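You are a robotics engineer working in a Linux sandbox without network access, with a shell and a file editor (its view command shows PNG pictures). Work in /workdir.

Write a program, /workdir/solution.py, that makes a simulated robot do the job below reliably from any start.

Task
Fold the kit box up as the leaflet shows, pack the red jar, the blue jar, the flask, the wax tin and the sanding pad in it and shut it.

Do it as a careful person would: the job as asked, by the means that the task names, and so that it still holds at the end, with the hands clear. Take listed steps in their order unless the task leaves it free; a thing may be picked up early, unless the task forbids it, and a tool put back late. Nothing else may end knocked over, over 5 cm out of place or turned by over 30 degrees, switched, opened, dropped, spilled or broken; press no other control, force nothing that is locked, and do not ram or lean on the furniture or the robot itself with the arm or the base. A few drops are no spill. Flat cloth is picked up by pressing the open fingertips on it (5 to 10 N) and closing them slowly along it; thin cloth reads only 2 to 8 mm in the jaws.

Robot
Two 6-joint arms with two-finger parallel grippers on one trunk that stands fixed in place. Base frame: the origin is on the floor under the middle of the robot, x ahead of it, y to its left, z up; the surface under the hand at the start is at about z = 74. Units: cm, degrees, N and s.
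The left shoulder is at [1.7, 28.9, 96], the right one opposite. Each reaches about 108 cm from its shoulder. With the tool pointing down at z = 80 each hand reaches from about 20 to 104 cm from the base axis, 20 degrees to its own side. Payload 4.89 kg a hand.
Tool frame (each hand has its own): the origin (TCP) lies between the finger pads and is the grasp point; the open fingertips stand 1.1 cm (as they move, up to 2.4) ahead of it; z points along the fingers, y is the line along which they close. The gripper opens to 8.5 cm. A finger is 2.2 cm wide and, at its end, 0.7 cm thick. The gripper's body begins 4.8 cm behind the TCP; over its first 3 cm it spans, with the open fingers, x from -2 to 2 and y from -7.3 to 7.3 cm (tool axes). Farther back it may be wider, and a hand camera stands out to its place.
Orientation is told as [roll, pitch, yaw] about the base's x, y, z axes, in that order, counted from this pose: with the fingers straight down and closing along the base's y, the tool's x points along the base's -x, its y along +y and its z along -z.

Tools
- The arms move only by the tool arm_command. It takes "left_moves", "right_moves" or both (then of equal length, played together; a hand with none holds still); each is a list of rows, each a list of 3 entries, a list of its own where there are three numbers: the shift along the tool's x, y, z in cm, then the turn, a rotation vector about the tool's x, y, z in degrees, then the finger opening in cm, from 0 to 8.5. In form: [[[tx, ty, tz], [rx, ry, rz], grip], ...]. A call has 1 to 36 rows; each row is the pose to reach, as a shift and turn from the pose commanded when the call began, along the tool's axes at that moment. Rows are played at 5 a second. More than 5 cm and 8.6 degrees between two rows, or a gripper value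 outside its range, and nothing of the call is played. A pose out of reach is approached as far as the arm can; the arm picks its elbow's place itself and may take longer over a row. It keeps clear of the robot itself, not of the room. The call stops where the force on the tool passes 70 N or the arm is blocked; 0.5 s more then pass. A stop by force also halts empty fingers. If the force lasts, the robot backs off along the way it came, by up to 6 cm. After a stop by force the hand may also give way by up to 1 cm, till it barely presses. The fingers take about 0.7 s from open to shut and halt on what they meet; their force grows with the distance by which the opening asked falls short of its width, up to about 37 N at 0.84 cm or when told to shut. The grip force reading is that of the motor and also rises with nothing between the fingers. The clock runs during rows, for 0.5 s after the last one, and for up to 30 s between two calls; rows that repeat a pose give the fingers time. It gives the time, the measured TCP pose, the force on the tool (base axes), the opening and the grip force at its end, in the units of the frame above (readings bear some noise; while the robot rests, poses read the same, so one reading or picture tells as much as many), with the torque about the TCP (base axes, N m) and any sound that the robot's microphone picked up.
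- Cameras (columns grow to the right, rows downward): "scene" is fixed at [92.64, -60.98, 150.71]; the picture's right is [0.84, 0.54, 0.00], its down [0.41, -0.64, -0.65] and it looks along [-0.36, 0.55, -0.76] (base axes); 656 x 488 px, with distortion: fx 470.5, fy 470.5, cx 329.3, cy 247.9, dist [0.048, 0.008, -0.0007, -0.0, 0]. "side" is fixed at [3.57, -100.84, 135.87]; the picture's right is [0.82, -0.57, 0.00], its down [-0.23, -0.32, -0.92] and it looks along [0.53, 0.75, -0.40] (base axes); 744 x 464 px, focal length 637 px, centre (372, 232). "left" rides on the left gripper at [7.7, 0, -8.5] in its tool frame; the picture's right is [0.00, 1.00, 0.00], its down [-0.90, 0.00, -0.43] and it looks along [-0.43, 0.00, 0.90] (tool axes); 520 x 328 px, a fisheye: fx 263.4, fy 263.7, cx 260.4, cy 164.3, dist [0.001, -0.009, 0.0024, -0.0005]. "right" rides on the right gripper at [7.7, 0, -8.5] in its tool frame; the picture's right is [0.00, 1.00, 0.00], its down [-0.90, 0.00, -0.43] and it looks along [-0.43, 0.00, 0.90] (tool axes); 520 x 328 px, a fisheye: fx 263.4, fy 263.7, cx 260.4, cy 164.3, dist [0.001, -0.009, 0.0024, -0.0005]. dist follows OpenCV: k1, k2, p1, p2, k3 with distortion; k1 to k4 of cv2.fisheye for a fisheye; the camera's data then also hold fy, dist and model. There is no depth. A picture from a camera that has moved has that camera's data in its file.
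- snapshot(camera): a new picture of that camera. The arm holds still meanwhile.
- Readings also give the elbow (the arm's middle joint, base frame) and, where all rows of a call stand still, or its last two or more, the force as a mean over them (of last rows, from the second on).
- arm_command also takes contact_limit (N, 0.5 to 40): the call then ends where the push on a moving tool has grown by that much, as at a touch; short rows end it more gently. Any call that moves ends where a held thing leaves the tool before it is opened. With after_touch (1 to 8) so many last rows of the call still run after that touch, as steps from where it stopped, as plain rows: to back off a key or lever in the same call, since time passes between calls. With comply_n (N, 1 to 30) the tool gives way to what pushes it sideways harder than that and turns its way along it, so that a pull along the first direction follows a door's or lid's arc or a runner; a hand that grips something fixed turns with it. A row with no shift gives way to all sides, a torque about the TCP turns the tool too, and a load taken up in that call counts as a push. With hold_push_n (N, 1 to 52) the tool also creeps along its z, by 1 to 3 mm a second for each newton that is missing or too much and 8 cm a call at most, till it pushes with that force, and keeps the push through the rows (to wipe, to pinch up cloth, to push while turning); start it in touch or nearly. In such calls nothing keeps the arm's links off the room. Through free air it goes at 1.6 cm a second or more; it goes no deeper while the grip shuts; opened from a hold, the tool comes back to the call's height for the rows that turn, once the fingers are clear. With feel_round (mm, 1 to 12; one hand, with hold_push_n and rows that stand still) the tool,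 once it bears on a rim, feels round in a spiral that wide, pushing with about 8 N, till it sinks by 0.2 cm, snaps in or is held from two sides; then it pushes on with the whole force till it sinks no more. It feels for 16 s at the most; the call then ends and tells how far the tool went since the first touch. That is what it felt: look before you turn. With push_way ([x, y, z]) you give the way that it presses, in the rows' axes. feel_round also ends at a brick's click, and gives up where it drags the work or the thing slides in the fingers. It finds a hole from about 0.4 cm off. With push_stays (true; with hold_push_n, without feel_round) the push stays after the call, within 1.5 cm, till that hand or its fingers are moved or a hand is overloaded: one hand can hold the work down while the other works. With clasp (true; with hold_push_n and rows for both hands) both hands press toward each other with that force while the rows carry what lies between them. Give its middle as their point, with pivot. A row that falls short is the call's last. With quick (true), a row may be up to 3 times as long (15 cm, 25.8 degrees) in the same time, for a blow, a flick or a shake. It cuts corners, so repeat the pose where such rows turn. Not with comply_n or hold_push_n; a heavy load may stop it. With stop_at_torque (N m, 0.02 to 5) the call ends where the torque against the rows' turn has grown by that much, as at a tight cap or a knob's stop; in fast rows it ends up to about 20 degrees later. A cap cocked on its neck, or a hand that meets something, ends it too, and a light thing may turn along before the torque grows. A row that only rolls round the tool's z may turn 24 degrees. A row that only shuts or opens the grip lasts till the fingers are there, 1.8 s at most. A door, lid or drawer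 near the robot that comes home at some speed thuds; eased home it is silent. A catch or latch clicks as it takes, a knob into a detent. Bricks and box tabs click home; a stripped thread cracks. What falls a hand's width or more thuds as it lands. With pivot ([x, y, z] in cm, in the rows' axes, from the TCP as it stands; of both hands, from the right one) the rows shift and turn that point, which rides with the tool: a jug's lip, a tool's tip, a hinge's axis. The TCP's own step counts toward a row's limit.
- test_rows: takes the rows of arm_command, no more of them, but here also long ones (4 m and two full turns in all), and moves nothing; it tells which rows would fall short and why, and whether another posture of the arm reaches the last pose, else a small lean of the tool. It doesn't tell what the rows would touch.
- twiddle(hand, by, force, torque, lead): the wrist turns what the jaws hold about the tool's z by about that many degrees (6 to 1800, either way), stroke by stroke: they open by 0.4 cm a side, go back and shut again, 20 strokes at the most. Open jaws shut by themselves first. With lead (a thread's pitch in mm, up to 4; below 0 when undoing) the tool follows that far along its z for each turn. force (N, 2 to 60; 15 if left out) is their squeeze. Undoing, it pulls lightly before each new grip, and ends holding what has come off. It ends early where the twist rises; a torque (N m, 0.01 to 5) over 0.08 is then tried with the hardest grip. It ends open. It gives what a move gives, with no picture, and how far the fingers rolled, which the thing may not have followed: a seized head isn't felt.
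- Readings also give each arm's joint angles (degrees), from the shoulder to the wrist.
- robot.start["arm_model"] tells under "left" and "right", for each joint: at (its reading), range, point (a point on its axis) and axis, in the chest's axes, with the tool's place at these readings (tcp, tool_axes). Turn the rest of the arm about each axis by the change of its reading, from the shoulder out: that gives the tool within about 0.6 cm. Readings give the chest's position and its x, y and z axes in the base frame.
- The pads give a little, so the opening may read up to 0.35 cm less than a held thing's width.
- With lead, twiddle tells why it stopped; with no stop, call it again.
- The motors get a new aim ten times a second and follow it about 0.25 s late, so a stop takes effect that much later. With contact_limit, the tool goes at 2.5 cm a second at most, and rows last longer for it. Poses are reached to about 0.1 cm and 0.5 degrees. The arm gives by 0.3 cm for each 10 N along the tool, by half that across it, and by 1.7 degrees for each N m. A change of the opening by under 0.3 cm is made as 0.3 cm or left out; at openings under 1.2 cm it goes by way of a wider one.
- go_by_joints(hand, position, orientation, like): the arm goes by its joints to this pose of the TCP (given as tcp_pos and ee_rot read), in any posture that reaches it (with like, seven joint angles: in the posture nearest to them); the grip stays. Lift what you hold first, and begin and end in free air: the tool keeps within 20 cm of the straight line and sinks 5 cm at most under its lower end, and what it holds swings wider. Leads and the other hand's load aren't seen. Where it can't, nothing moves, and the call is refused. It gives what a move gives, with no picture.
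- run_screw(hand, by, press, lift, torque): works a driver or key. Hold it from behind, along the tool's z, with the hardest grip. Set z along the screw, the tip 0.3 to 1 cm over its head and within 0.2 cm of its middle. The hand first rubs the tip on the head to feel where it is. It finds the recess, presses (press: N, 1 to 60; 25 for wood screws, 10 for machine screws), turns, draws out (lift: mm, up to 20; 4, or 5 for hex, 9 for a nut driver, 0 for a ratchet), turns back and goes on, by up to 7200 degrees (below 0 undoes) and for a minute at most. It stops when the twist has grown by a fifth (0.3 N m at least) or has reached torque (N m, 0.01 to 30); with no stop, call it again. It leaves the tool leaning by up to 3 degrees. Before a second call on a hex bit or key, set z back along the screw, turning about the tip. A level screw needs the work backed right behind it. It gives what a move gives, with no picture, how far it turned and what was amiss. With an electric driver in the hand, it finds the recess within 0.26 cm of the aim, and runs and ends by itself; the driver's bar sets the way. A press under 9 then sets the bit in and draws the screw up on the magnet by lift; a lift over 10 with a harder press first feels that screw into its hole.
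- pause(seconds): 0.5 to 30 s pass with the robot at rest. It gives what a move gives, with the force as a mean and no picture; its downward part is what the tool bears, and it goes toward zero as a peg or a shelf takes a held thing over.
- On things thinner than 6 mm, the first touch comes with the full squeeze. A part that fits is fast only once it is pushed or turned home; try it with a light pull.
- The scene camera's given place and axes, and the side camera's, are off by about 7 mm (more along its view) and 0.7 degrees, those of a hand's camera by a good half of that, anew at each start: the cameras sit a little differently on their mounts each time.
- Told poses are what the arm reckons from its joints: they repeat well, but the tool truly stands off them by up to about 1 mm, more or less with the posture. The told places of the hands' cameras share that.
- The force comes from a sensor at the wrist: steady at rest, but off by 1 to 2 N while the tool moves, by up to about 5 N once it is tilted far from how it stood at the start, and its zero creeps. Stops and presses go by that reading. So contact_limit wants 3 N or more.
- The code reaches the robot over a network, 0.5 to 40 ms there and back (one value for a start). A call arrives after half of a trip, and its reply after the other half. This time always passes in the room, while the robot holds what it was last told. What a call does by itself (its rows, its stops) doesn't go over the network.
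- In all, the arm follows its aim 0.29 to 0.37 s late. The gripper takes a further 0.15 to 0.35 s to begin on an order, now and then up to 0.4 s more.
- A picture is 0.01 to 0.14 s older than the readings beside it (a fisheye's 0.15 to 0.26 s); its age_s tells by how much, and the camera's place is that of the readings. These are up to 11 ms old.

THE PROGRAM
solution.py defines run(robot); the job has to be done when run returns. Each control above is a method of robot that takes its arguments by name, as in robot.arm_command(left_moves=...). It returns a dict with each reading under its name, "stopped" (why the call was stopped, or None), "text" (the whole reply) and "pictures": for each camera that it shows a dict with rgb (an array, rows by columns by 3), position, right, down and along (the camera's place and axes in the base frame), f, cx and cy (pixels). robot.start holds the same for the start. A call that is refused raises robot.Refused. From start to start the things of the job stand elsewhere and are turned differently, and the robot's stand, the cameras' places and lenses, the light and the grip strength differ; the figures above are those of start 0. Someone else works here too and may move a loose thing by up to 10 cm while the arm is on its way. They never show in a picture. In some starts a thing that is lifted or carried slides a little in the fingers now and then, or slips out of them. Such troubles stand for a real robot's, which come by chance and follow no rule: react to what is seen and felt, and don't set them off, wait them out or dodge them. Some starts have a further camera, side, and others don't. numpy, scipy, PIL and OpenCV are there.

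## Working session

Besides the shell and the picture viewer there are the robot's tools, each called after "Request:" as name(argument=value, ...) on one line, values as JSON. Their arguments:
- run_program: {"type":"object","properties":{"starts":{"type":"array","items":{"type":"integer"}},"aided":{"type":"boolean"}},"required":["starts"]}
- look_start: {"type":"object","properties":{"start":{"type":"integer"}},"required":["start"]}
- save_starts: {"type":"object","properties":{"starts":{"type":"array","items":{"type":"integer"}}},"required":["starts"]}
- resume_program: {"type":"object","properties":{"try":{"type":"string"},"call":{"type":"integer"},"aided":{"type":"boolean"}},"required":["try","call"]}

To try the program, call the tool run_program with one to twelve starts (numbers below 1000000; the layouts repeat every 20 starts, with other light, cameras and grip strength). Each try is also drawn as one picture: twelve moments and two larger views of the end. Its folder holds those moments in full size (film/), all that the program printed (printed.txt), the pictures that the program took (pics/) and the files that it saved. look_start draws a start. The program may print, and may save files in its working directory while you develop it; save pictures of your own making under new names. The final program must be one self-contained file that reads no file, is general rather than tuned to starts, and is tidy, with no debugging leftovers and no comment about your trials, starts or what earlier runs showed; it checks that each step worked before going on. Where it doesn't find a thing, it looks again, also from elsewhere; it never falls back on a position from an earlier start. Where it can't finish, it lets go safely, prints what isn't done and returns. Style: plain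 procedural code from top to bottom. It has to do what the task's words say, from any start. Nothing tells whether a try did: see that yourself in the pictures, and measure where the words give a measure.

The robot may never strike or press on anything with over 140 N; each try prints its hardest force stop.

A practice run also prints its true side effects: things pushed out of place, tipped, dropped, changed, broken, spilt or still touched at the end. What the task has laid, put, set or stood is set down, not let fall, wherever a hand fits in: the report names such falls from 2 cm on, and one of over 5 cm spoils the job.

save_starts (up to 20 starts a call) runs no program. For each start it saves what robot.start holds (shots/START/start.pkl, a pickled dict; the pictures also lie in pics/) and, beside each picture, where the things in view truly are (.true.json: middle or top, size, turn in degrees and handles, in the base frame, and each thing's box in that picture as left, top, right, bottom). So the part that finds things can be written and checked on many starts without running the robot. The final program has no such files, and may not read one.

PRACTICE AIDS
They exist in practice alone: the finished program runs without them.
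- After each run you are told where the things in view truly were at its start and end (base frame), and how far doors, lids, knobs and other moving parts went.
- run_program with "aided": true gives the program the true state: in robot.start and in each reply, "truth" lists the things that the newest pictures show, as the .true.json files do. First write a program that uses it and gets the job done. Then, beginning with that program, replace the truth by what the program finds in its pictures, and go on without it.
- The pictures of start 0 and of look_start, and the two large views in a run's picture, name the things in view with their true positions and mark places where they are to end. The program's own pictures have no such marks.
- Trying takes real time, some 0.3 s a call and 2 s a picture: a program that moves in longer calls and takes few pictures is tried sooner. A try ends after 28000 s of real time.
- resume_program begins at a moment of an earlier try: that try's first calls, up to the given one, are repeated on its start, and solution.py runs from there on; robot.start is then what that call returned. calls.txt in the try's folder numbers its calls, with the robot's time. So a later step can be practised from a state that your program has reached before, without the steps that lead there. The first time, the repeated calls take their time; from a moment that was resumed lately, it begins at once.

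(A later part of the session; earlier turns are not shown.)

```bash
cd /workdir; cat src/1_motion.py src/2_box_sight.py
```

```text
"""Folds the kit box, packs five things in it and shuts it.

Lengths are in cm and angles in degrees. The box frame has its origin under the middle of the base, y toward
the lid and z up. The program works with the lid on the robot's left; where the blank lies the other way round,
all readings and commands are mirrored, so that LID_HAND is always the hand on the lid's side.
"""
import re

import cv2
import numpy as np
from scipy import ndimage
from scipy.spatial.transform import Rotation

X, Y, Z = np.eye(3)
DOWN = np.diag([-1.0, 1.0, -1.0])
TABLE = 74.0
LID_HAND, FRONT_HAND = HANDS = 'left', 'right'
SIDE = {LID_HAND: 1, FRONT_HAND: -1}
OPEN = 8.5
REACH = 90.0
STIFFNESS = 23.0
S = {}


class Trouble(Exception):
    """A step did not go as it should."""


# ---------------------------------------------------------------- geometry

def sin(degrees):
    return np.sin(np.radians(degrees))


def cos(degrees):
    return np.cos(np.radians(degrees))


def wrap(degrees, period=360):
    return (degrees + period / 2) % period - period / 2


def turn(axis, degrees):
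    return Rotation.from_rotvec(np.radians(degrees) * np.asarray(axis, float)).as_matrix()


def placed(points, pose):
    """Flat points (n, 2) in the room, for one pose (x, y, yaw) or for many."""
    pose = np.asarray(pose, float)[..., None, :]
    c, s = cos(pose[..., 2]), sin(pose[..., 2])
    x, y = points[..., 0], points[..., 1]
    return np.stack([c * x - s * y, s * x + c * y], -1) + pose[..., :2]


def seen_from(points, pose):
    """The reverse of placed."""
    pose = np.asarray(pose, float)
    return placed(points - pose[..., None, :2], pose * [0, 0, -1])


def in_room(points, box=None):
    x, y, yaw = S['box'] if box is None else box
    return np.asarray(points, float) @ turn(Z, yaw).T + [x, y, TABLE]


def in_box(points):
    return (np.asarray(points, float) - in_room([0, 0, 0])) @ turn(Z, S['box'][2])


def box_way(direction):
    return turn(Z, S['box'][2]) @ np.asarray(direction, float)


def posture(yaw, lean=0.0, toward=Y):
    """Tool axes: fingers down and turned by yaw, then the hand leant toward a side."""
    return turn(np.cross(Z, toward), lean) @ turn(Z, yaw) @ DOWN


def tip_length(gap):
    return float(np.interp(gap, [0, 2, 3, 4, 5, 6, 7, 8.5], [2.4, 2.38, 2.32, 2.22, 2.07, 1.87, 1.62, 1.1]))


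def at(point, axes, gap=0.0):
    """The hand pose (TCP, axes, opening) that has the middle of the fingertips at a point of the room."""
    return np.asarray(point, float) - axes[:, 2] * tip_length(gap), axes, gap


def at_box(point, axes, gap=0.0):
    return at(in_room(point), turn(Z, S['box'][2]) @ axes, gap)


def shifted(pose, by):
    return pose[0] + by, pose[1], pose[2]


def with_gap(pose, gap):
    """The same fingertip place with another opening."""
    return at(pose[0] + pose[1][:, 2] * tip_length(pose[2]), pose[1], gap)


def stretch(hand, wrist):
    """How far the wrist (..., 3) is from the arm's root."""
    return np.linalg.norm(wrist - [6, 42 * SIDE[hand], 96], axis=-1)


def wrist_of(pose):
    return pose[0] - 24.2 * pose[1][:, 2]


# ---------------------------------------------------------------- readings and moves

def real(hand):
    return hand if S['flip'][1] > 0 else HANDS[1 - HANDS.index(hand)]


def reading(hand, name):
    return S['reply'][real(hand) + '_' + name]


def force(hand):
    return np.array(reading(hand, 'ft_force')) * S['flip']


def measured(hand):
    axes = Rotation.from_euler('xyz', reading(hand, 'ee_rot'), degrees=True).as_matrix() @ DOWN
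    return np.array(reading(hand, 'tcp_pos')) * S['flip'], axes * np.outer(S['flip'], S['flip'])


def tip_of(hand):
    place, axes = measured(hand)
    return place + axes[:, 2] * tip_length(reading(hand, 'finger_gap'))


def take_poses():
    for hand in HANDS:
        S[hand] = (*measured(hand), float(np.clip(reading(hand, 'finger_gap'), 0, OPEN)))


def note(reply):
    S['reply'] = reply
    S['clicks'] += sum(line.count('click') for line in reply['text'].split('\n') if line.startswith('heard'))


def rest(seconds):
    note(S['robot'].pause(seconds=seconds))


def lean_and_yaw(hand, axes):
    """Tool axes as a lean (rotation vector) and a yaw that is counted within the wrist's range."""
    across = np.cross(Z, -axes[:, 2])
    size = np.linalg.norm(across)
    lean = across / max(size, 1e-9) * np.arctan2(size, -axes[2, 2])
    flat = Rotation.from_rotvec(-lean).as_matrix() @ axes @ DOWN
    middle = -40 * SIDE[hand]
    return lean, wrap(np.degrees(np.arctan2(flat[1, 0], flat[0, 0])) - middle) + middle


def between(hand, a, b, share):
    (lean_a, yaw_a), (lean_b, yaw_b) = lean_and_yaw(hand, a[1]), lean_and_yaw(hand, b[1])
    axes = Rotation.from_rotvec(lean_a + (lean_b - lean_a) * share).as_matrix() @ posture(yaw_a + (yaw_b - yaw_a) * share)
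    return a[0] + (b[0] - a[0]) * share, axes, a[2] + (b[2] - a[2]) * share


def rows_needed(hand, a, b, cm, deg):
    (lean_a, yaw_a), (lean_b, yaw_b) = lean_and_yaw(hand, a[1]), lean_and_yaw(hand, b[1])
    angle = np.degrees(np.linalg.norm(lean_b - lean_a)) + abs(yaw_b - yaw_a)
    return max(1, int(np.ceil(max(np.linalg.norm(b[0] - a[0]) / cm, angle / deg) - 1e-6)))


def cut_into_rows(paths, cm, deg):
    rows = {hand: [S[hand]] for hand in paths}
    for i in range(max(len(path) for path in paths.values())):
        legs = {hand: (rows[hand][-1], path[min(i, len(path) - 1)]) for hand, path in paths.items()}
        count = max(rows_needed(hand, *leg, cm, deg) for hand, leg in legs.items())
        for hand, leg in legs.items():
            rows[hand] += [between(hand, *leg, (j + 1) / count) for j in range(count)]
    return {hand: path[1:] for hand, path in rows.items()}


def play(rows, options):
    """One arm_command; afterwards S[hand] is the pose from which the next rows count."""
    flip, call = S['flip'], dict(options)
    for hand, path in rows.items():
        place, axes, _ = S[hand]
        call[real(hand) + '_moves'] = [
            [(axes.T @ (p - place) * flip).tolist(),
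             (np.degrees(Rotation.from_matrix(axes.T @ a).as_rotvec()) * flip * flip[1]).tolist(),
             float(np.clip(gap, 0, OPEN))] for p, a, gap in path]
        if 'hold_push_n' in options:
            call['push_way'] = (axes.T @ -Z * flip).tolist()
    try:
        note(S['robot'].arm_command(**call))
    except S['robot'].Refused as refusal:
        raise Trouble(f'a move was refused: {refusal}')
    stopped = S['reply']['stopped']
    for hand, path in rows.items():
        S[hand] = path[-1]
        place, axes = measured(hand)
        astray = np.linalg.norm(place - S[hand][0]) > 0.13 or np.linalg.norm(axes - S[hand][1]) > 0.025
        free = np.linalg.norm(force(hand)) < 3.5
        if stopped or 'hold_push_n' in options or (free and astray):
            gap = float(np.clip(reading(hand, 'finger_gap'), 0, OPEN)) if stopped and hand not in S['held'] else S[hand][2]
            S[hand] = place - (0 if free else 0.03) * force(hand), axes, gap
    return stopped


def move(paths, cm=4.5, deg=8.3, **options):
    """Takes each hand through its poses. Tells whether a touch, or the loss of a held thing, ended the move."""
    paths = {hand: path if isinstance(path, list) else [path] for hand, path in paths.items()}
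    for _ in range(30):
        rows = cut_into_rows(paths, cm, deg)
        stopped = play({hand: path[:36] for hand, path in rows.items()}, options)
        done = 36
        if stopped and 'left the tool' in stopped:
            if any(hand in S['held'] for hand in paths):
                return True
            row = re.search(r'row (\d+)', stopped)
            done = int(row.group(1)) - 1 if row else 0
        elif stopped and 'contact_limit' in options and 'changed' in stopped:
            return True
        elif stopped:
            raise Trouble('the arm met something: ' + stopped)
        paths = {hand: path[done:] for hand, path in rows.items()}
        if not any(paths.values()):
            return False
    raise Trouble('a move did not come to its end')


def lower(hand, pose, height):
    """Goes above a pose, then down to it, feeling for anything in the way."""
    move({hand: shifted(pose, Z * height)})
    if move({hand: pose}, cm=1.0, contact_limit=12):
        move({hand: shifted(pose, Z * height)})
        raise Trouble('something is in the way of the fingers')


def press(hand, newtons, aside=np.zeros(3)):
    """Presses down and goes on doing so till the hand is moved."""
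    move({hand: [shifted(S[hand], aside)] * 7}, hold_push_n=newtons, push_stays=True)
    trace('press', hand)
    if force(hand)[2] < 0.5 * newtons:
        raise Trouble('the fingers found nothing to press on')


def lift(hand, height):
    """Raises the fingertips to at least this height over the table."""
    rise = TABLE + height - tip_of(hand)[2]
    if rise > 0:
        move({hand: shifted(S[hand], Z * (rise + 0.03 * max(force(hand)[2], 0)))})


# ---------------------------------------------------------------- the box as a model

HALF = 0.15
NEAR, FAR = -1, 1
END = {NEAR: 'near ', FAR: 'far '}


def strip(y0, half0, y1, half1):
    return [(-half0, y0), (half0, y0), (half1, y1), (-half1, y1)]


def box_model():
    """Hinges as name: (parent, point, way out), and convex pieces of card as (name, corners), all lying flat."""
    hinges = {'front wall': ('base', -8.16 * Y, -Y), 'wall top': ('front wall', -13.68 * Y, -Y),
              'inner wall': ('wall top', -14.35 * Y, -Y), 'back wall': ('base', 8.16 * Y, Y),
              'lid': ('back wall', 13.65 * Y, Y), 'flap': ('lid', 28.96 * Y, Y)}
    pieces = [('base', strip(-8.16, 9.65, 8.16, 9.65)), ('front wall', strip(-8.16, 9.75, -13.68, 9.75)),
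              ('wall top', strip(-13.68, 9.45, -14.35, 9.45)), ('inner wall', strip(-14.35, 9.38, -19.55, 9.12)),
              ('back wall', strip(8.16, 9.75, 13.65, 9.75)), ('lid', strip(13.65, 9.22, 28.96, 9.22)),
              ('flap', strip(28.96, 8.7, 33.58, 7.6))]
    ear = np.array([(10, 7.82), (15, 7.82), (15, 11.8), (14, 13.77), (10, 13.77)])
    wing = np.array([(9.22, 14.3), (10.3, 14.45), (11.6, 15.55), (12.8, 17.25), (13.88, 19.4), (13.88, 26.4), (9.22, 28.35)])
    for sx, end in END.items():
        hinges[end + 'side'] = 'base', 9.65 * sx * X, sx * X
        hinges[end + 'front ear'] = end + 'side', -7.82 * Y, -Y
        hinges[end + 'back ear'] = end + 'side', 7.82 * Y, Y
        hinges[end + 'wing'] = 'lid', 9.22 * sx * X, sx * X
        pieces += [(end + 'side', np.array([(9.65, -7.82), (15.2, -7.82), (15.2, 7.82), (9.65, 7.82)]) * [sx, 1]),
                   (end + 'front ear', ear * [sx, -1]), (end + 'back ear', ear * [sx, 1]), (end + 'wing', wing * [sx, 1]),
                   ('inner wall', np.add(strip(-19.55, 1.65, -19.87, 1.65), [5.35 * sx, 0]))]
    return hinges, [(name, np.array(corners, float)) for name, corners in pieces]


def piece_sides(corners):
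    """For each side of a convex piece: its start, its run and its outward normal."""
    runs = np.roll(corners, -1, 0) - corners
    normals = runs[:, ::-1] * [1, -1] / np.linalg.norm(runs, axis=1)[:, None]
    return corners, runs, normals * np.sign(((corners - corners.mean(0)) * normals).sum(1))[:, None]


def beyond_piece(corners, points):
    """About how far flat points lie outside a piece; below 0 inside it."""
    starts, _, normals = piece_sides(corners)
    return (points @ normals.T - (starts * normals).sum(1)).max(-1)


def model_tables():
    """Each piece as a slab of planes, points along the edges of its faces, and points spread over it."""
    slabs, edges, spread = [], [], []
    grid = np.stack(np.meshgrid(np.arange(-16, 16, 0.5), np.arange(-20, 34, 0.5)), -1).reshape(-1, 2) + 0.1
    for name, corners in PIECES:
        index = PANELS.index(name)
        starts, runs, normals = piece_sides(corners)
        joined = np.min([beyond_piece(other, starts + runs / 2 + 0.05 * normals) for _, other in PIECES], 0) < 0
        slabs.append((index, np.vstack([np.c_[normals, 0 * joined], Z, -Z]),
                      np.r_[(starts * normals).sum(1), 2 * HALF, 0], np.r_[joined, True, True]))
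        for start, run in zip(starts, runs):
            length = np.linalg.norm(run)
            for s in np.arange(0.5, length - 0.4, 0.7):
                edges += [(index, *(start + run * s / length), z, *(run / length), 0) for z in (0, 2 * HALF)]
        spread += [(index, *point, HALF) for point in grid[beyond_piece(corners, grid) < 0]]
    return slabs, np.array(edges), np.array(spread)


HINGES, PIECES = box_model()
PANELS = ['base', *HINGES]
SLABS, EDGES, SPREAD = model_tables()


def panel_frames(box, folds):
    """For each panel the rotation and the shift that take its flat coordinates to the room."""
    frames = {'base': (turn(Z, box[2]), np.array([box[0], box[1], TABLE]))}
    for name, (parent, point, out) in HINGES.items():
        axes, shift = frames[parent]
        fold, pivot = turn(np.cross(out, Z), folds[name]), point + HALF * Z
        frames[name] = axes @ fold, axes @ (pivot - fold @ pivot) + shift
    return [np.array(part) for part in zip(*frames.values())]


def on_panels(frames, table, along=0.0):
    """Rows of EDGES or SPREAD as points of the room."""
    index = table[:, 0].astype(int)
    points = table[:, 1:4] + (along * table[:, 4:7] if along else 0)
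    return np.einsum('nij,nj->ni', frames[0][index], points) + frames[1][index]


def shows_white(frames, eye, rays):
    """Whether each ray meets a white face of the card first, not a brown cut edge or the table."""
    nearest, white = np.full(len(rays), np.inf), np.zeros(len(rays), bool)
    for index, normals, offsets, is_white in SLABS:
        planes = normals @ frames[0][index].T
        rate = rays @ planes.T + 1e-12
        distance = (offsets - planes @ (eye - frames[1][index])) / rate
        entries = np.where(rate < 0, distance, -np.inf)
        entry = entries.max(1)
        hit = (entry < np.where(rate > 0, distance, np.inf).min(1)) & (entry > 0) & (entry < nearest)
        nearest[hit], white[hit] = entry[hit], is_white[entries.argmax(1)[hit]]
    return white


# ---------------------------------------------------------------- pictures

def camera_of(picture, mount=None):
    """Place and axes of a picture's camera, corrected for the way it truly sits on its mount."""
    mount = S['mount'][picture['camera']] if mount is None else mount
    axes = np.array([picture['right'], picture['down'], picture['along']]) * S['flip']
    return picture['position'] * S['flip'] + mount[:3] @ axes, turn(mount[3:], 1) @ axes


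def fisheye(picture, angle):
    return angle * (1 + sum(k * angle ** (2 * i + 2) for i, k in enumerate(picture['dist'][:4])))


def project(picture, points, mount=None):
    eye, axes = camera_of(picture, mount)
    local = (points - eye) @ axes.T
    radius = np.maximum(np.hypot(local[..., 0], local[..., 1]), 1e-9)
    scale = fisheye(picture, np.minimum(np.arctan2(radius, local[..., 2]), 1.5)) / radius
    return local[..., :2] * scale[..., None] * [picture['f'], picture['fy']] + [picture['cx'], picture['cy']]


def unproject(picture, pixel, height):
    """The point at this height over the table that a pixel shows."""
    eye, axes = camera_of(picture)
    flat = (pixel - np.array([picture['cx'], picture['cy']])) / [picture['f'], picture['fy']]
    radius, angles = max(np.linalg.norm(flat), 1e-9), np.linspace(0, 1.5, 300)
    angle = np.interp(radius, fisheye(picture, angles), angles)
    ray = np.r_[flat / radius * np.sin(angle), np.cos(angle)] @ axes
    return eye + ray * (TABLE + height - eye[2]) / min(ray[2], -0.05)


def sample(image, pixels):
    """The image between its pixels; not a number outside it."""
    return ndimage.map_coordinates(image, [pixels[..., 1], pixels[..., 0]], order=1, cval=np.nan)


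def hue(rgb):
    """Warmth (red over blue) and greenness, both free of brightness."""
    red, green, blue = np.moveaxis(np.log(rgb + 4.0), -1, 0)
    return red - blue, green - (red + blue) / 2


def wood_colour(picture):
    """The bench's colour in a view from high up: the warmer part of what lies at its level under the hands."""
    grid = np.stack(np.meshgrid(np.arange(45, 85), np.arange(-50, 50), [TABLE]), -1).reshape(-1, 3)
    rgb = np.stack([sample(picture['smooth'][..., i], project(picture, grid)) for i in range(3)], -1)
    rgb = rgb[np.nan_to_num(rgb[:, 1]) > 0.6 * np.nanmedian(rgb[:, 1])]
    warmth = hue(rgb)[0]
    return np.median(rgb[(warmth > np.percentile(warmth, 65)) & (warmth < np.percentile(warmth, 95))], 0)


def develop(picture):
    """Adds maps of brightness, of hue against white, of bare wood, and one that rises on white card."""
    rgb = picture['rgb'].astype(np.float32)
    picture['smooth'] = cv2.GaussianBlur(rgb, (0, 0), 1.2)
    if picture['camera'] not in S['wood']:
        S['wood'][picture['camera']] = wood_colour(picture)
    wood = S['wood'][picture['camera']]
    grey = picture['smooth'].mean(2)
    level = np.percentile(grey, 70)
    warmth, green = np.array(hue(picture['smooth'])) - (np.array(hue(wood)) - [0.21, 0.01])[:, None, None]
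    black = ndimage.binary_opening(grey < 0.28 * level, np.ones((5, 5)))
    card = cv2.GaussianBlur(rgb[..., 2] / wood[2] - 0.9 * rgb[..., 0] / wood[0], (0, 0), 0.8) * wood.mean() / (0.35 * level)
    picture.update(grey=grey / level, warmth=warmth, green=green, black=ndimage.binary_dilation(black, iterations=4))
    picture['card'] = np.where(picture['black'], np.nan, card)
    picture['woody'] = 1.0 * ((np.abs(warmth - 0.25) < 0.13) & (np.abs(green - 0.01) < 0.045) & (grey > 0.3 * level))
    return picture


def photograph(*hands):
    rest(0.6)
    return [develop(dict(S['robot'].snapshot(camera=real(hand))['pictures'][real(hand)], camera=real(hand))) for hand in hands]


# ---------------------------------------------------------------- fitting the model to pictures

def visible_edges(picture, frames, edges):
    """The edge points that should show white on one side only, their pixels, and the way to the other side."""
    eye, _ = camera_of(picture)
    points, ahead = on_panels(frames, edges), on_panels(frames, edges, 0.1)
    across = np.cross(points - eye, ahead - points)
    across *= 0.1 / np.maximum(np.linalg.norm(across, axis=1), 1e-9)[:, None]
    white = shows_white(frames, eye, np.vstack([points + across, points - across]) - eye).reshape(2, -1)
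    pixels = project(picture, points)
    run = project(picture, ahead) - pixels
    normals = run[:, ::-1] * [1, -1] / np.maximum(np.linalg.norm(run, axis=1), 1e-9)[:, None]
    outward = np.sign(((project(picture, points + across) - pixels) * normals).sum(1)) * np.where(white[0], -1, 1)
    keep = (white[0] != white[1]) & (np.linalg.norm(run, axis=1) > 0.15) & np.isfinite(sample(picture['card'], pixels))
    return edges[keep], pixels[keep], (normals * outward[:, None])[keep]


def steps_across(picture, pixels, normals, radius):
    """Offsets along each normal, and how much the card map drops at each of them."""
    offsets = np.arange(-radius - 1.5, radius + 1.6, 0.5)
    line = pixels[:, None] + offsets[:, None] * normals[:, None]
    level = sum(sample(picture['card'], line + s * (normals[:, ::-1] * [1, -1])[:, None]) for s in (-2, 0, 2)) / 3
    return offsets[3:-3], np.nan_to_num(level[:, :-6] - level[:, 6:])


def match_edges(picture, frames, radius):
    """The model's edge points for which an edge is found nearby, where that is, and how many were looked for."""
    edges, pixels, normals = visible_edges(picture, frames, EDGES)
    offsets, drop = steps_across(picture, pixels, normals, radius)
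    best = (drop * np.exp(-0.5 * (offsets / (1.3 * radius)) ** 2)).argmax(1).clip(1, len(offsets) - 2)
    before, peak, after = (drop[np.arange(len(drop)), best + k] for k in (-1, 0, 1))
    fine = 0.5 * (before - after) / np.minimum(before - 2 * peak + after, -1e-6)
    good = (peak > 0.1) & (np.abs(fine) < 1.5)
    found = pixels + (offsets[best] + 0.5 * fine)[:, None] * normals
    return edges[good], found[good], normals[good], len(edges)


def fit_box(pictures, radii=(10, 6, 3, 3), calibrate=False):
    """Refines the box's place and folds, or else its place and the cameras' mounts. Gives the share of edges that fit."""
    def unpack(values):
        if calibrate:
            return values[:3], S['fold'], dict(zip(HANDS, values[3:].reshape(2, 6)))
        return values[:3], dict(zip(HINGES, values[3:])), S['mount']

    def misses(values):
        box, folds, mounts = unpack(values)
        frames = panel_frames(box, folds)
        return np.concatenate([((project(picture, on_panels(frames, edges), mounts[picture['camera']]) - found) * normals).sum(1)
                               for picture, (edges, found, normals, _) in zip(pictures, matches)])

    if calibrate:
        values = np.r_[S['box'], S['mount']['left'], S['mount']['right']]
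        expected, spread = np.r_[S['box'], np.zeros(12)], np.r_[3, 3, 6, np.full(12, 0.4)]
    else:
        values = np.r_[S['box'], [S['fold'][name] for name in HINGES]]
        expected, spread = values.copy(), np.r_[1, 1, 2, [3.0 if S['fold'][name] else 0.01 for name in HINGES]]
    for radius in radii:
        matches = [match_edges(picture, panel_frames(S['box'], S['fold']), radius) for picture in pictures]
        miss = misses(values)
        slope = np.stack([(misses(values + 0.01 * step) - miss) / 0.01 for step in np.eye(len(values))], 1)
        change = np.zeros(len(values))
        for scale in np.geomspace(radius / 2, max(0.6, radius / 6), 6):
            weighted = slope.T / (1 + ((miss + slope @ change) / scale) ** 2)
            change = np.linalg.solve(weighted @ slope + np.diag(spread ** -2.0), (expected - values) / spread ** 2 - weighted @ miss)
        values = values + change
        S['box'], S['fold'], S['mount'] = unpack(values)
    return (np.abs(misses(values)) < 1.5).sum() / max(60, sum(match[3] for match in matches))


def edge_evidence(picture, frames, panels):
    """How well the edges of these panels agree with the picture."""
    _, pixels, normals = visible_edges(picture, frames, EDGES[np.isin(EDGES[:, 0], panels)])
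    return (np.clip(steps_across(picture, pixels, normals, 1.5)[1].max(1) / 0.2, 0, 1) - 0.4).sum()


def find_fold(pictures, name):
    """Tries all angles for one fold, with the panels that hang on it: its edges and its white area should fit."""
    riders = [name]
    for other, (parent, _, _) in HINGES.items():
        riders += [other] * (parent in riders)
    panels = [PANELS.index(rider) for rider in riders]
    angles = np.arange(-50 if 'ear' in name else 0, 112, 2.0) + 0.01
    trials = [panel_frames(S['box'], {**S['fold'], name: angle}) for angle in angles]
    swept = np.vstack([on_panels(frames, SPREAD[np.isin(SPREAD[:, 0], panels)]) for frames in trials[::3]])
    scores = np.zeros(len(angles))
    for picture in pictures:
        eye = camera_of(picture)[0]
        points = swept[np.unique(np.int32(project(picture, swept) / 2.5), axis=0, return_index=True)[1]]
        points = points[::max(1, len(points) // 1200)]
        pixels = project(picture, points)
        white = np.nan_to_num(np.clip((0.12 - sample(picture['warmth'], pixels)) / 0.07, -1, 1) * (1 - sample(1.0 * picture['black'], pixels)))
        scores += [edge_evidence(picture, frames, panels) + 0.25 * white @ shows_white(frames, eye, points - eye) for frames in trials]
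    S['fold'] = {**S['fold'], name: angles[np.argmax(ndimage.gaussian_filter1d(scores, 0.7, mode='nearest'))]}
```

```bash
cd /workdir; python3 -c "
from PIL import Image
a=[Image.open(f'runs/041_start28/pics/{n}.png').resize((1040,656),Image.LANCZOS) for n in ('479_right','517_right')]
im=Image.new('RGB',(1040,1312)); im.paste(a[0],(0,0)); im.paste(a[1],(0,656)); im.save('/tmp/v.png')"; cat dev/overlay.py | head -120
```

```text
# ======== debug overlay
import pickle, time as _time, os
np.set_printoptions(precision=2, suppress=True, linewidth=220)
D = dict(ang={}, true={}, n=0, box=None)
NAMES = {'left side': 'near side', 'right side': 'far side', 'lid flap': 'flap', 'left lid wing': 'near wing', 'right lid wing': 'far wing',
         'left front ear': 'near front ear', 'right front ear': 'far front ear', 'left back ear': 'near back ear', 'right back ear': 'far back ear'}
def _short(n): return ''.join(w[0] for w in n.split()) if n.startswith(('near', 'far')) else n.replace(' wall', '').replace('wall ', '')
def _absorb(reply):
    for t in reply.get('truth') or []:
        D['true'][t['name']] = t
def true_folds():
    out = {}
    for n, t in D['true'].items():
        if 'now' in t and n.startswith('kit box '):
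            n = n[8:]
            if S['flip'][1] < 0: n = n.replace('left', '@').replace('right', 'left').replace('@', 'right')
            out[NAMES.get(n, n)] = t['now']
    return out
def true_box():
    b = D['true'].get('kit box')
    if not b: return None
    f = S['flip']; c = np.array(b['centre']) * f
    return np.array([c[0], c[1], wrap(b['yaw'] if f[1] > 0 else 180 - b['yaw'])])
def now(): return f"t{S['reply']['time']:.0f}"
def tstate():
    b = D['true'].get('kit box')
    return '' if not b else f"box {true_box()} tilt {b['tilt']} " + ' '.join(f'{_short(n)}={a:.0f}' for n, a in sorted(true_folds().items()) if abs(a) > 1.5)
_note = note
def note(reply):
    _absorb(reply); _note(reply)
    for l in reply['text'].split('\n'):
        if l.startswith('heard'): print('  ', now(), l[:90])
    if reply.get('stopped') and 'changed' not in reply['stopped']: print('  ', now(), 'STOP', reply['stopped'][:100])
    if VERBOSE and 'box' in S:
        print('     ', now(), *[f"{h[0]} {in_box(tip_of(h))} F{force(h)} g{reading(h, 'finger_gap')}" for h in HANDS if np.linalg.norm(S[h][0] - D.get('last' + h, 0)) > 0 or 1], tstate()[26:] if VERBOSE > 1 else '')
def _boxes(gap):
    g = gap/2; L = tip_length(gap); out = []
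    for s in (-1, 1):
        out += [((0, s*(g+0.45), L-1.9), (1.1, 0.5, 1.9)), ((0, s*(0.7*g+2.3), -3), (1.4, 1.5, 1.2))]
    out += [((0, 0, -6.3), (1.9, 5.8+0.35*g, 1.7)), ((0, 0, -13.5), (3.3, 3.3, 5.5)), ((7.65, 0, -9.35), (1.65, 2.2, 1.9)), ((-4.1, 0, -9.7), (1.1, 2, 2.3)), ((0, 0, -24.5), (4.5, 4.5, 5.5))]
    return np.array([o[0] for o in out], float), np.array([o[1] for o in out], float)
_G = np.array([[i, j, k] for i in (-1, -.5, 0, .5, 1) for j in (-1, -.5, 0, .5, 1) for k in (-1, -.5, 0, .5, 1) if max(abs(i), abs(j), abs(k)) == 1])
def hand_gap(a, b):
    best = 99
    if np.linalg.norm(a[0]-b[0]) > 45: return best
    for u, v in ((a, b), (b, a)):
        c, h = _boxes(u[2]); P = (c[:, None]+h[:, None]*_G).reshape(-1, 3)@u[1].T+u[0]
        c, h = _boxes(v[2]); Q = (P-v[0])@v[1]
        d = np.abs(Q[:, None]-c)-h
        best = min(best, (np.linalg.norm(np.maximum(d, 0), axis=2)+np.minimum(d.max(2), 0)).min())
    return best
_play = play
def play(rows, options):
    n = len(next(iter(rows.values())))
    still = {h: (*measured(h), S[h][2]) for h in HANDS}
    d = [hand_gap(*[rows[h][i] if h in rows else still[h] for h in HANDS]) for i in range(n)]
    if min(d) < 0.7: print(f"   !! hands {min(d):.1f} apart at {now()} row {np.argmin(d)}/{n}")
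    r = _play(rows, options)
    for h in rows:
        err = measured(h)[0] - rows[h][-1][0]
        if not r and np.linalg.norm(err) > 0.9 and np.linalg.norm(force(h)) < 3 and 'hold_push_n' not in options: print('  ', now(), h, 'short', err)
    return r
def _raw(p): return {k: v for k, v in p.items() if k not in ('smooth', 'grey', 'warmth', 'green', 'black', 'card', 'woody')}
def _state(): return pickle.loads(pickle.dumps({k: v for k, v in S.items() if k not in ('robot', 'reply', 'room', 'heights')}))
_photograph = photograph
def photograph(*hands):
    rest(0.6)
    out = []
    for hand in hands:
        r = S['robot'].snapshot(camera=real(hand)); _absorb(r)
        out.append(develop(dict(r['pictures'][real(hand)], camera=real(hand))))
    D['n'] += 1
    pickle.dump(dict(pictures=[_raw(p) for p in out], S=_state(), true=D['true'], folds=true_folds(), box=true_box(), time=S['reply']['time']), open(f"look{D['n']:03d}.pkl", 'wb'))
    return out
_measure = measure
def measure(pictures, names):
    t = _time.process_time()
    try:
        _measure(pictures, names)
    finally:
        tb, tf = true_box(), true_folds()
        if tb is not None:
            bad = ' '.join(f"{_short(n)}:{S['fold'][n]:.0f}/{a:.0f}" for n, a in tf.items() if n in names or abs(S['fold'][n] - a) > 5)
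            print(f"  {now()} look{D['n']} err {S['box'] - tb} {bad}")
        else:
            print(f"  {now()} look{D['n']} {S['box']}", ' '.join(f"{_short(n)}:{S['fold'][n]:.0f}" for n in names))
    if OVERRIDE and tb is not None:
        S['fold'] = {n: (tf.get(n, a) if abs(tf.get(n, a)) > 1 else 0.0) for n, a in S['fold'].items()}
        if np.abs(S['box'] - tb)[:2].max() > 0.2 or abs(S['box'][2] - tb[2]) > 1: S['box'] = tb
def _save_state(tag):
    pickle.dump({k: v for k, v in S.items() if k not in ('robot', 'reply')}, open(f"state_{tag}.pkl", 'wb'))
def _traced(name, show=lambda r, *a: ''):
    f = globals()[name]
    def g(*a, **k):
        try:
            r = f(*a, **k)
        except Trouble as e:
            print(now(), name, 'TROUBLE', e, [f'{in_box(tip_of(h))} F{force(h)}' for h in HANDS] if 'box' in S else '', tstate()); raise
        print(now(), name, show(r, *a))
        return r
    globals()[name] = g
def _thing_err(name):
    t = D['true'].get(name)
    if not t: return ''
    c = np.array(t['centre']) * S['flip']
    return f"err {S['things'][name][:2] - c[:2]} z {c[2] - TABLE:.1f} tilt {t['tilt']}" + ('' if is_round(name) else f" yaw {wrap(S['things'][name][2] - t['yaw'] * S['flip'][1], 180):.0f}")
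_traced('survey', lambda r: f"{S['box']} {tstate()}")
_traced('drag_blank', lambda r, g: f"goal {g} got {S['box']} {tstate()}")
_traced('take_hold', lambda r, n, h: f"{n} {h} {r} lean {S['held'].get(h, {}).get('lean')} gap {reading(h, 'finger_gap')}")
_traced('set_down', lambda r, h, p, *a: f"{h} {r} {p}")
_traced('pack', lambda r, n: f"{n} {in_tray(n)} {_thing_err(n)}")
_traced('carry_out', lambda r, w, *a: f"{w} {tstate()}")
_carry_out = carry_out
def carry_out(what, *a):
    _save_state(what.split()[0] + '_' + what.split()[-1] + f"_{S['reply']['time']:.0f}")
    if STOP_AT and what.startswith(STOP_AT): raise Trouble('stop here')
    return _carry_out(what, *a)
def trace(text, hand=None):
```

View /tmp/v.png

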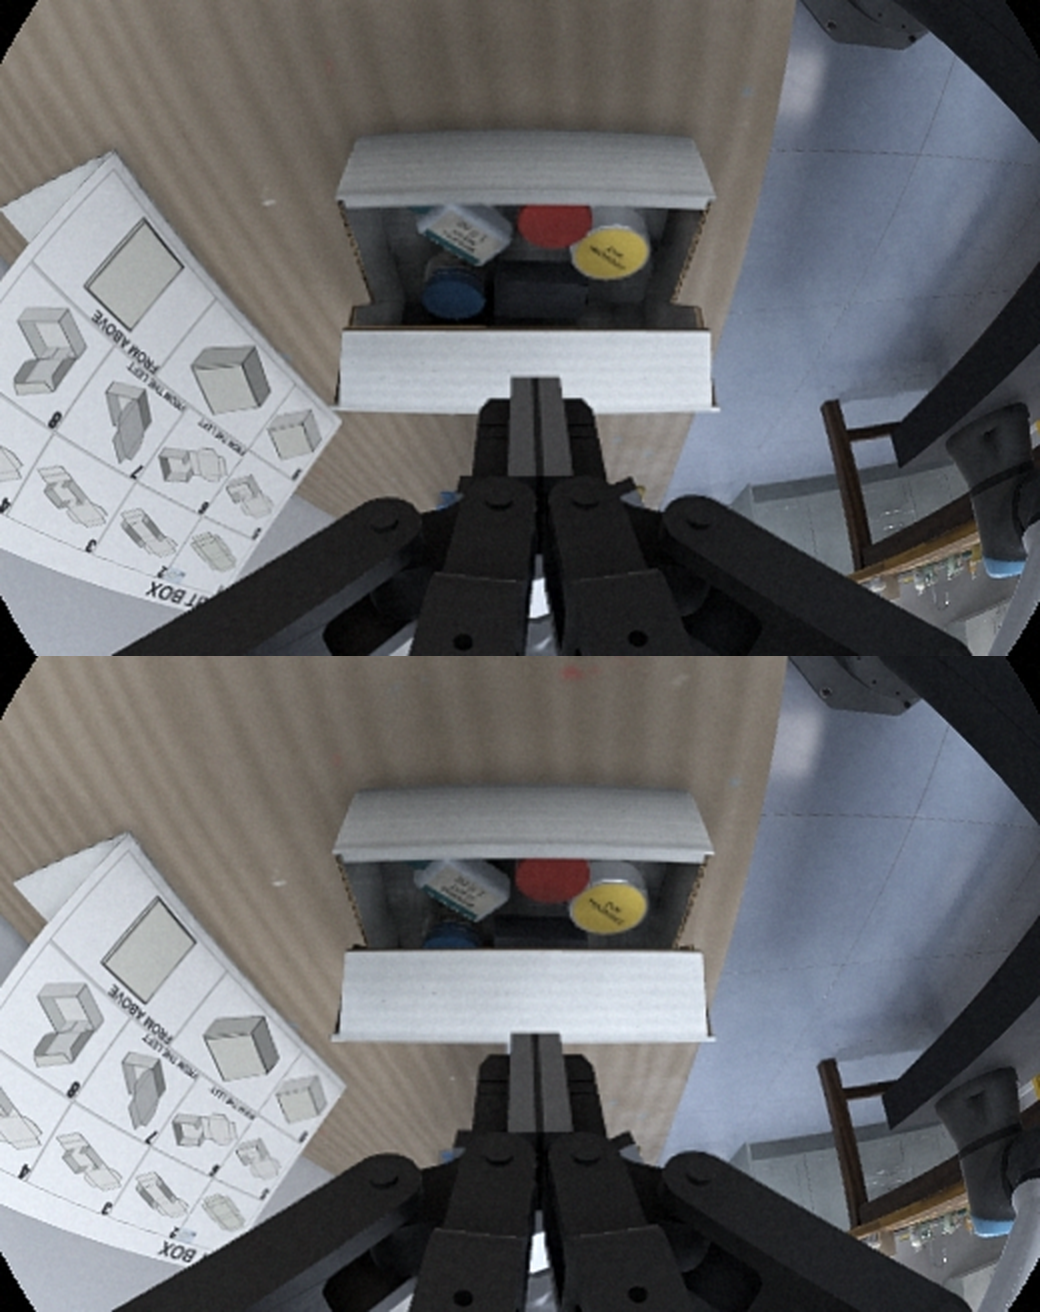

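```bash
cd /workdir; cat src/5_fold.py
```

```text
# ---------------------------------------------------------------- keeping track of the box

def search_box(pictures):
    """Looks for the box, folded as it is, up to 12 cm from where it was: card where it stands and wood round it."""
    card = on_panels(panel_frames(S['box'], S['fold']), SPREAD)
    steps = np.meshgrid(np.arange(-12, 12.1, 1.0), np.arange(-12, 12.1, 1.0), np.arange(-24, 25, 4.0))
    poses = S['box'] + np.reshape(steps, (3, -1)).T
    score = np.zeros(len(poses))
    for picture in pictures:
        eye = camera_of(picture)[0]
        hidden = np.zeros(MAP.shape[:2], bool)
        hidden[cells(eye + (card - eye) * ((eye[2] - TABLE) / np.maximum(eye[2] - card[:, 2:], 1)))] = True
        away = ndimage.distance_transform_edt(~ndimage.binary_closing(hidden, np.ones((4, 4)))) * CELL
        ring = MAP[(away > 0.6) & (away < 2.6)][::7]
        for points, sign in ((card[::19], -1), (np.c_[ring, np.full(len(ring), TABLE)], 1)):
            flat = placed(seen_from(points[:, :2], S['box']), poses)
            wood = sample(picture['woody'], project(picture, np.dstack([flat, np.broadcast_to(points[:, 2], flat.shape[:2])])))
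            score += sign * np.nan_to_num(wood, nan=0.4).mean(1)
    fits, folds = [], S['fold']
    for pose in [S['box'], *poses[np.argsort(-score)[:3]]]:
        S['box'], S['fold'] = pose, folds
        fits.append((fit_box(pictures), S['box'], S['fold']))
    _, S['box'], S['fold'] = max(fits, key=lambda fit: fit[0])


def measure(pictures, names):
    """Takes the box's place, and the angles of these folds, from pictures."""
    before = S['box'], S['fold']
    if fit_box(pictures) < 0.6:
        S['box'], S['fold'] = before
        search_box(pictures)
    for name in names:
        find_fold(pictures, name)
    if fit_box(pictures, (5, 3, 3)) < 0.35:
        S['box'], S['fold'] = before
        raise Trouble('the box is not to be seen where it was')


def look(places, *names):
    """Takes each given hand above the box, at its own y, and measures the box from there."""
    move({hand: [shifted(S[hand], Z * max(0, TABLE + 20 - tip_of(hand)[2])), overview(hand, y)] for hand, y in places.items()})
    pictures = photograph(*places)
    measure(pictures, names)
    return pictures


def hold_down(hand, y, axes, newtons):
    """Pins the card to the bench. The arm's give drags sideways at first, which a second push takes out."""
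    move({hand: at_box([0, y, 12], axes)})
    lower(hand, at_box([0, y, 1.3], axes), 7)
    press(hand, newtons)
    press(hand, newtons, force(hand) * [1, 1, 0] / STIFFNESS)


def check_hold(hand, y):
    if np.linalg.norm(in_box(tip_of(hand))[:2] - [0, y]) > 1.5:
        raise Trouble('the box has moved')


# ---------------------------------------------------------------- raising a flat panel

def pad_poses(hinge, out, yaw, gap, lean=6):
    """Poses of the open hand by the place of its outer pad's tip: how far out from a hinge, and how high."""
    axes = posture(yaw, lean, out)
    outward = axes[:, 1] * np.sign(axes[:, 1] @ out)
    return lambda reach, height: at_box(hinge + out * reach + Z * height - outward * gap / 2, axes, gap)


def edge_point(length, angle, preload, overlap=1.25):
    """Where the pad's tip goes for a fold's angle: it lifts the edge by friction at first, later it pushes on the face."""
    out, up = np.array([cos(angle), sin(angle)]), np.array([sin(angle), -cos(angle)])
    if angle > 90:
        return (length - overlap) * out + HALF * up + [0, HALF]
    inward = np.interp(angle, [30, 50, 80], [preload, 0.7 * preload, 0])
    below = np.interp(angle, [0, 50, 85], [0.1, 0.1, overlap])
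    return length * out + HALF * up + [-inward, HALF - below]


def catch_edge(hand, pose, out, length, newtons):
    """Sets the pad on the bench beside a panel and pushes on its edge. Gives how far out of place the edge is, and the hand's give."""
    move({hand: pose(length + 0.9, 9)})
    free = force(hand)
    lower(hand, pose(length + 0.9, 0.6), 2.5)
    move({hand: pose(length + 0.8, -0.1)}, cm=0.5)
    zero, reach = force(hand), length - newtons / STIFFNESS
    while reach > length - 1.8:
        move({hand: pose(reach, -0.1)}, cm=0.5)
        push = (force(hand) - zero) @ box_way(out)
        if push > 0.8 * newtons:
            return reach + push / STIFFNESS - length, push / STIFFNESS, free
        reach -= (newtons - push) / 20
    return 0.0, 0.6, free


def lift_edge(hand, name, hinge, length, yaw, gap):
    """Breaks a fresh crease: the pad lifts the edge with a steady push toward the hinge. Gives where the hinge truly is, and the preload."""
    out = HINGES[name][2]
    offset, preload, free = catch_edge(hand, pad_poses(hinge, out, yaw, gap), out, length, 15)
    for angle in (6, 14, 22, 30):
        move({hand: pad_poses(hinge + out * offset, out, yaw, gap)(*edge_point(length, angle, preload))}, cm=0.4)
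        push = (force(hand) - free) @ box_way(out * cos(angle) + Z * sin(angle))
        trace(f'{name} {angle} {push:.1f} {preload:.2f} {offset:.2f}')
        preload = min(1.3, preload + max(0, 14 - push) / STIFFNESS * (push > 2))
    return hinge + out * (offset - max(0, preload - 0.7)), min(preload, 0.7)


def crease(hand, name, hinge, length, yaw, final, seconds, gap=5.0, overlap=1.25):
    """Folds a panel up to this angle, holds it there a while and lets it spring back."""
    out, start = HINGES[name][2], S['fold'][name]
    drawn = pad_poses(hinge, out, yaw, gap)
    if start < 30:
        start, (true_hinge, preload) = 30, lift_edge(hand, name, hinge, length, yaw, gap)
    else:
        start, true_hinge, preload = start - 20, hinge, 0.7
        outside = drawn(*edge_point(length, start, -0.4, overlap))
        move({hand: shifted(outside, 7 * Z)})
        lower(hand, outside, 3.5)
    pose = pad_poses(true_hinge, out, yaw, gap)
    arc = np.linspace(start, final, int((final - start) * length / 30) + 2)[1:]
    move({hand: [pose(*edge_point(length, angle, preload, overlap)) for angle in arc]})
    rest(seconds)
    back = [drawn(*edge_point(length, angle, 0, overlap) + [0.3, 0.2]) for angle in np.linspace(final, 0.5 * final, 8)[1:]]
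    move({hand: back + [shifted(back[-1], 4 * Z)]})
    S['fold'][name] = 0.55 * final


def repeat_till_folded(name, wanted, action, places, enough=None):
    """Works on a fold till it stays at the wanted angle; after three tries a smaller one may do."""
    for _ in range(3):
        if S['fold'][name] >= wanted:
            return
        action()
        look(places, name)
    if S['fold'][name] < (enough or wanted):
        raise Trouble(f'the {name} does not stay folded')


# ---------------------------------------------------------------- the sides and their ears

def finger_reach(direction, axes):
    """How far the shut fingers stand out from their middle in a direction."""
    along = np.abs(direction @ axes)
    return max(1.1 * along[0] + 0.7 * along[1], 0.7 * along[0] + 1.2 * along[1])


def fold_side(sx):
    crease(LID_HAND, END[sx] + 'side', 9.65 * sx * X + 3.5 * Y, 5.55, -90, 160, 5)
    S['fold'][END[sx] + 'front ear'] = S['fold'][END[sx] + 'back ear'] = -26


def fold_ear(hand, sx, sy, axes):
    """Sweeps an upright ear round its hinge with the shut fingers, well past the right angle."""
    hinge, out, inward = np.array([9.7 * sx, 7.82 * sy, 2.0]), Y * sy, -X * sx

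    def pose(angle, height=0.0):
        face, along = out * sin(angle) - inward * cos(angle), out * cos(angle) + inward * sin(angle)
        return at_box(hinge + 3.9 * along + face * (HALF + finger_reach(face, axes)) + Z * height, axes)

    move({hand: pose(-52, 7)})
    lower(hand, pose(-52), 4.5)
    move({hand: [pose(angle) for angle in np.linspace(-35, 154, 17)]})
    rest(4)
    move({hand: [pose(angle) for angle in np.linspace(154, 65, 6)[1:]] + [pose(65, 7)]})
    S['fold'][END[sx] + ('back ear' if sy > 0 else 'front ear')] = 86


def square_side(sx):
    """Pushes a side upright again, so that its ears lie level."""
    def pose(x, z):
        return at_box([sx * (x + 1.1), -3.5, z], posture(0))

    move({FRONT_HAND: pose(12.2, 9)})
    lower(FRONT_HAND, pose(12.2, 3.5), 3)
    move({FRONT_HAND: [pose(9.4, 3.5)] * 8 + [pose(12.2, 3.5), pose(12.2, 9)]}, cm=1.0)
    move({FRONT_HAND: at_box([0, -12, 12], posture(0))})
    S['fold'][END[sx] + 'side'] = 89


def raise_sides():
    """Both sides go up and the back ears are turned in, while the front hand holds the base."""
    hold_down(FRONT_HAND, -3, posture(0, 28, -Y), 43)
    view = {LID_HAND: 10}
    look(view)
    check_hold(FRONT_HAND, -3)
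    for sx, end in END.items():
        if S['fold'][end + 'back ear'] < 20:
            repeat_till_folded(end + 'side', 83, lambda: fold_side(sx), view, 77)
    for sx, end in END.items():
        repeat_till_folded(end + 'back ear', 70, lambda: fold_ear(LID_HAND, sx, 1, posture(-90)), view)


# ---------------------------------------------------------------- the double front wall

def break_top_crease():
    """Curls the inner wall up by its edge, which leaves room for a finger under it. Tells whether the edge stayed on the pad."""
    pose = pad_poses(-8.16 * Y, -Y, 0, 5.0)
    offset, preload, free = catch_edge(FRONT_HAND, pose, -Y, 11.35, 11)
    pose = pad_poses(-(8.16 + offset) * Y, -Y, 0, 5.0)
    path = []
    for wall, top, inner in ((1, 3, 3), (2, 7, 7), (3, 14, 13), (3, 26, 13), (3, 38, 12)):
        bend = 5.52 * np.array([cos(wall), sin(wall)]) + 0.67 * np.array([cos(wall + top), sin(wall + top)])
        path.append(pose(*bend + edge_point(5.15, wall + top + inner, preload)))
    move({FRONT_HAND: path}, cm=0.5)
    rest(2)
    held = np.linalg.norm(force(FRONT_HAND) - free) > 3
    trace(f'top crease {force(FRONT_HAND) - free} {offset:.2f}')
    move({FRONT_HAND: [pose(10.3, 3.2), pose(12.5, 2.5)]}, cm=0.7)
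    return held


def raise_front():
    """Slides a finger under the inner wall and lifts the front wall upright with it."""
    for _ in range(2):
        if break_top_crease():
            break
    S['fold'].update({'wall top': 15, 'inner wall': 3})
    pose = pad_poses(-8.16 * Y, -Y, 0, 6.5, 40)
    move({FRONT_HAND: pose(13, 2.5)})
    move({FRONT_HAND: pose(12.6, 0.62)}, cm=1.0)
    if move({FRONT_HAND: pose(7.2, 0.62)}, cm=0.5, contact_limit=22):
        move({FRONT_HAND: pose(13, 1.0)}, cm=1.0)
        return
    move({FRONT_HAND: [pose(*np.interp(angle, [5, 25, 55, 92], [7.0, 6.2, 5.2, 4.8]) * np.array([cos(angle), sin(angle)]) + HALF)
                       for angle in np.linspace(10, 92, 16)]})
    rest(3)
    move({FRONT_HAND: [pose(3.5, 3.4), pose(9, 3.4), pose(14, 6)]}, cm=1.0)
    S['fold']['front wall'] = 42


def roll_pose(wall, angle):
    """The open hand with one finger behind the front wall and the other on the inner wall, rolled by this angle."""
    def point(wall, angle):
        top = min(angle, 90)
        bend = np.array([0, 0.67 * sin(top), 5.52 + 0.67 * cos(top)])
        contact = bend + 3 * np.array([0, sin(angle), cos(angle)]) + HALF * np.array([0, -cos(angle), sin(angle)])
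        return turn(X, 90 - wall) @ contact + [0, -8.16, HALF]

    lean = np.interp(angle, [70, 90, 180], [40, 25, 0])
    axes = posture(0, lean, -Y)
    gap = (point(90, max(angle, 70))[1] + 8.31) / cos(lean)
    return at_box(point(wall, angle) - axes[:, 1] * gap / 2, axes, gap)


def astride_front(gap, height, outside=0.0, lean=0.0):
    """The hand over the front wall, with its outer pad on that wall."""
    return at_box([0, -8.31 - outside + max(gap, 1.0) / 2, height], posture(0, lean, -Y), gap)


def roll_front():
    """Pushes the front wall against the ears and rolls the inner wall down over them."""
    start = shifted(roll_pose(min(S['fold']['front wall'], 60) - 2, 10), box_way(-4 * Y))
    move({FRONT_HAND: [shifted(start, box_way([0, -3, 6])), start]})
    move({FRONT_HAND: [roll_pose(wall, angle) for wall, angle in ((50, 20), (55, 45), (65, 65), (78, 70), (90, 70))]}, cm=0.6)
    move({FRONT_HAND: [roll_pose(90, angle) for angle in (80, 90, 105, 120, 135, 150)]}, cm=0.3, deg=2)
    move({FRONT_HAND: astride_front(2.9, 1.1)}, cm=0.3, deg=2)


def pinch_walls():
    """Pinches the two walls together low down. The hand rolls outward meanwhile, so that the inner pad helps the tabs over the base."""
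    move({FRONT_HAND: astride_front(2.9, 1.1, lean=-6)}, deg=3)
    for gap, lean in ((2.4, -5), (2.0, -3), (1.6, -1), (1.0, 1), (0, 3)):
        move({FRONT_HAND: [astride_front(gap, 1.0, lean=lean)] * 2})
    for _ in range(5):
        move({FRONT_HAND: [astride_front(0, 0.9)] * 2})
        width = reading(FRONT_HAND, 'finger_gap')
        trace('pinched', FRONT_HAND)
        if not 1.1 < width < 3.2:
            break
        move({FRONT_HAND: [astride_front(0, 0.9, lean=lean) for lean in (-7, 5, 5, 5)]}, deg=2)
    move({FRONT_HAND: [(*S[FRONT_HAND][:2], max(4.0, width + 0.6))] * 3})
    lift(FRONT_HAND, 11)
    return width < 2.0


def press_tabs():
    """Presses on the double wall's top till both tabs have clicked into the base."""
    for x in (0, -5.3, 5.3):
        above = at_box([x, -7.6, 9], posture(0))
        move({FRONT_HAND: [above] * 3})
        if move({FRONT_HAND: shifted(above, -2.5 * Z)}, cm=1.0, contact_limit=8):
            return
        for newtons in (8, 28):
            move({FRONT_HAND: [S[FRONT_HAND]] * 7}, hold_push_n=newtons)
            trace(f'press {x} {newtons}', FRONT_HAND)
        move({FRONT_HAND: above}, cm=1.5)
        if S['clicks'] >= 2:
            return


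def build_front():
    """The front ears are turned in and the front wall is rolled over them and locked, while the other hand holds the base."""
    hold_down(LID_HAND, 4, posture(0, 28, Y), 43)
    view = {FRONT_HAND: -10}
    look(view)
    check_hold(LID_HAND, 4)
    if S['fold']['front wall'] < 25:
        for sx, end in END.items():
            repeat_till_folded(end + 'front ear', 70, lambda: fold_ear(FRONT_HAND, sx, -1, posture(0)), view)
    for _ in range(4):
        if S['fold']['front wall'] < 80:
            for sx in END:
                square_side(sx)
            look(view, 'near side', 'far side')
            repeat_till_folded('front wall', 25, raise_front, view)
            roll_front()
        else:
            lower(FRONT_HAND, astride_front(5.5, 1.6, 0.8), 8)
            move({FRONT_HAND: [astride_front(3.8, 1.4), astride_front(2.9, 1.1)]}, cm=0.3)
        if pinch_walls():
            S['fold'].update({'front wall': 89.5, 'wall top': 90, 'inner wall': 87})
            press_tabs()
        look(view, 'front wall')
        if S['fold']['front wall'] < 80:
            S['fold'].update({'wall top': 55, 'inner wall': 30})
        elif S['clicks'] >= 2:
            return
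    raise Trouble('the tabs of the front wall do not click home')


# ---------------------------------------------------------------- the lid

def fold_lid_edges():
    """The wings are folded square. The flap gets a weaker crease, so that it will bear on the front wall and keep the lid shut."""
    hold_down(FRONT_HAND, 15.5, posture(90, 18, -Y), 43)
    view = {LID_HAND: 28}
    look(view)
    check_hold(FRONT_HAND, 15.5)
    for sx, end in END.items():
        repeat_till_folded(end + 'wing', 84, lambda: crease(LID_HAND, end + 'wing', 9.22 * sx * X + 24 * Y, 4.65, -90, 168, 4,
                                                            overlap=1.9), view)
    repeat_till_folded('flap', 40, lambda: crease(LID_HAND, 'flap', 28.96 * Y, 4.6, 0, 110, 1, gap=4.0), view)


def lid_point(wall, lid, along):
    """A point on the outside of the lid."""
    slope = wall + lid
    bend = np.array([0, 8.16 + 5.49 * cos(wall), HALF + 5.49 * sin(wall)])
    return bend + along * np.array([0, cos(slope), sin(slope)]) + HALF * np.array([0, sin(slope), -cos(slope)])


def behind_lid(wall, lid, along, gap=0.0):
    """The hand leaning far back, with its upper finger bearing on the outside of the lid."""
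    axes = posture(0, 50, Y)
    return at_box(lid_point(wall, lid, along) + axes[:, 1] * (gap / 2 + 0.7 * (wall + lid < 130)), axes, gap)


def lift_by_flap():
    """Pinches the flap and swings the lid up about the back wall's foot, which leaves room for a finger under it."""
    def pose(angle, gap, out=1.6):
        axes = posture(0, min(angle + S['fold']['flap'] - 82, 25), -Y)
        return at_box(np.array([0, 8.16 + 21 * cos(angle), HALF + 21 * sin(angle)]) - out * axes[:, 2], axes, gap)

    start = max(0, S['fold']['back wall'])
    move({LID_HAND: pose(start, 3.5, 8)})
    if move({LID_HAND: pose(start, 3.5)}, cm=1.0, contact_limit=10):
        raise Trouble('the fingers did not get round the flap')
    move({LID_HAND: [pose(start, 0)] * 3})
    move({LID_HAND: [pose(angle, 0) for angle in np.linspace(start, 55, 14)[1:]]})
    rest(2)
    move({LID_HAND: [pose(angle, 0) for angle in np.linspace(55, 20, 6)[1:]]})
    move({LID_HAND: [pose(20, 5)] * 3 + [pose(20, 5, 7)]})
    S['fold']['back wall'] = 20


def push_back_up():
    start = S['fold']['back wall'] - 6
    move({LID_HAND: [at_box([0, 36, 20], posture(0, 20, Y)), at_box([0, 35, 4], posture(0, 50, Y)), at_box([0, 28, 2.5], posture(0, 50, Y))]})
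    move({LID_HAND: [behind_lid(angle, 0, 13.3) for angle in np.linspace(start, 93, 9)]}, cm=1.5)
    rest(4)
    move({LID_HAND: [behind_lid(angle, 0, 13.3) for angle in np.linspace(80, 28, 6)] + [at_box([0, 33, 9], posture(0, 50, Y))]}, cm=1.5)
    S['fold']['back wall'] = 37


def raise_back():
    """The back wall is creased up while the front hand holds the base."""
    hold_down(FRONT_HAND, 3.2, posture(0, 25, -Y), 30)
    view = {LID_HAND: 24}
    look(view)
    check_hold(FRONT_HAND, 3.2)
    repeat_till_folded('back wall', 12, lift_by_flap, view)
    repeat_till_folded('back wall', 29, push_back_up, view)
```

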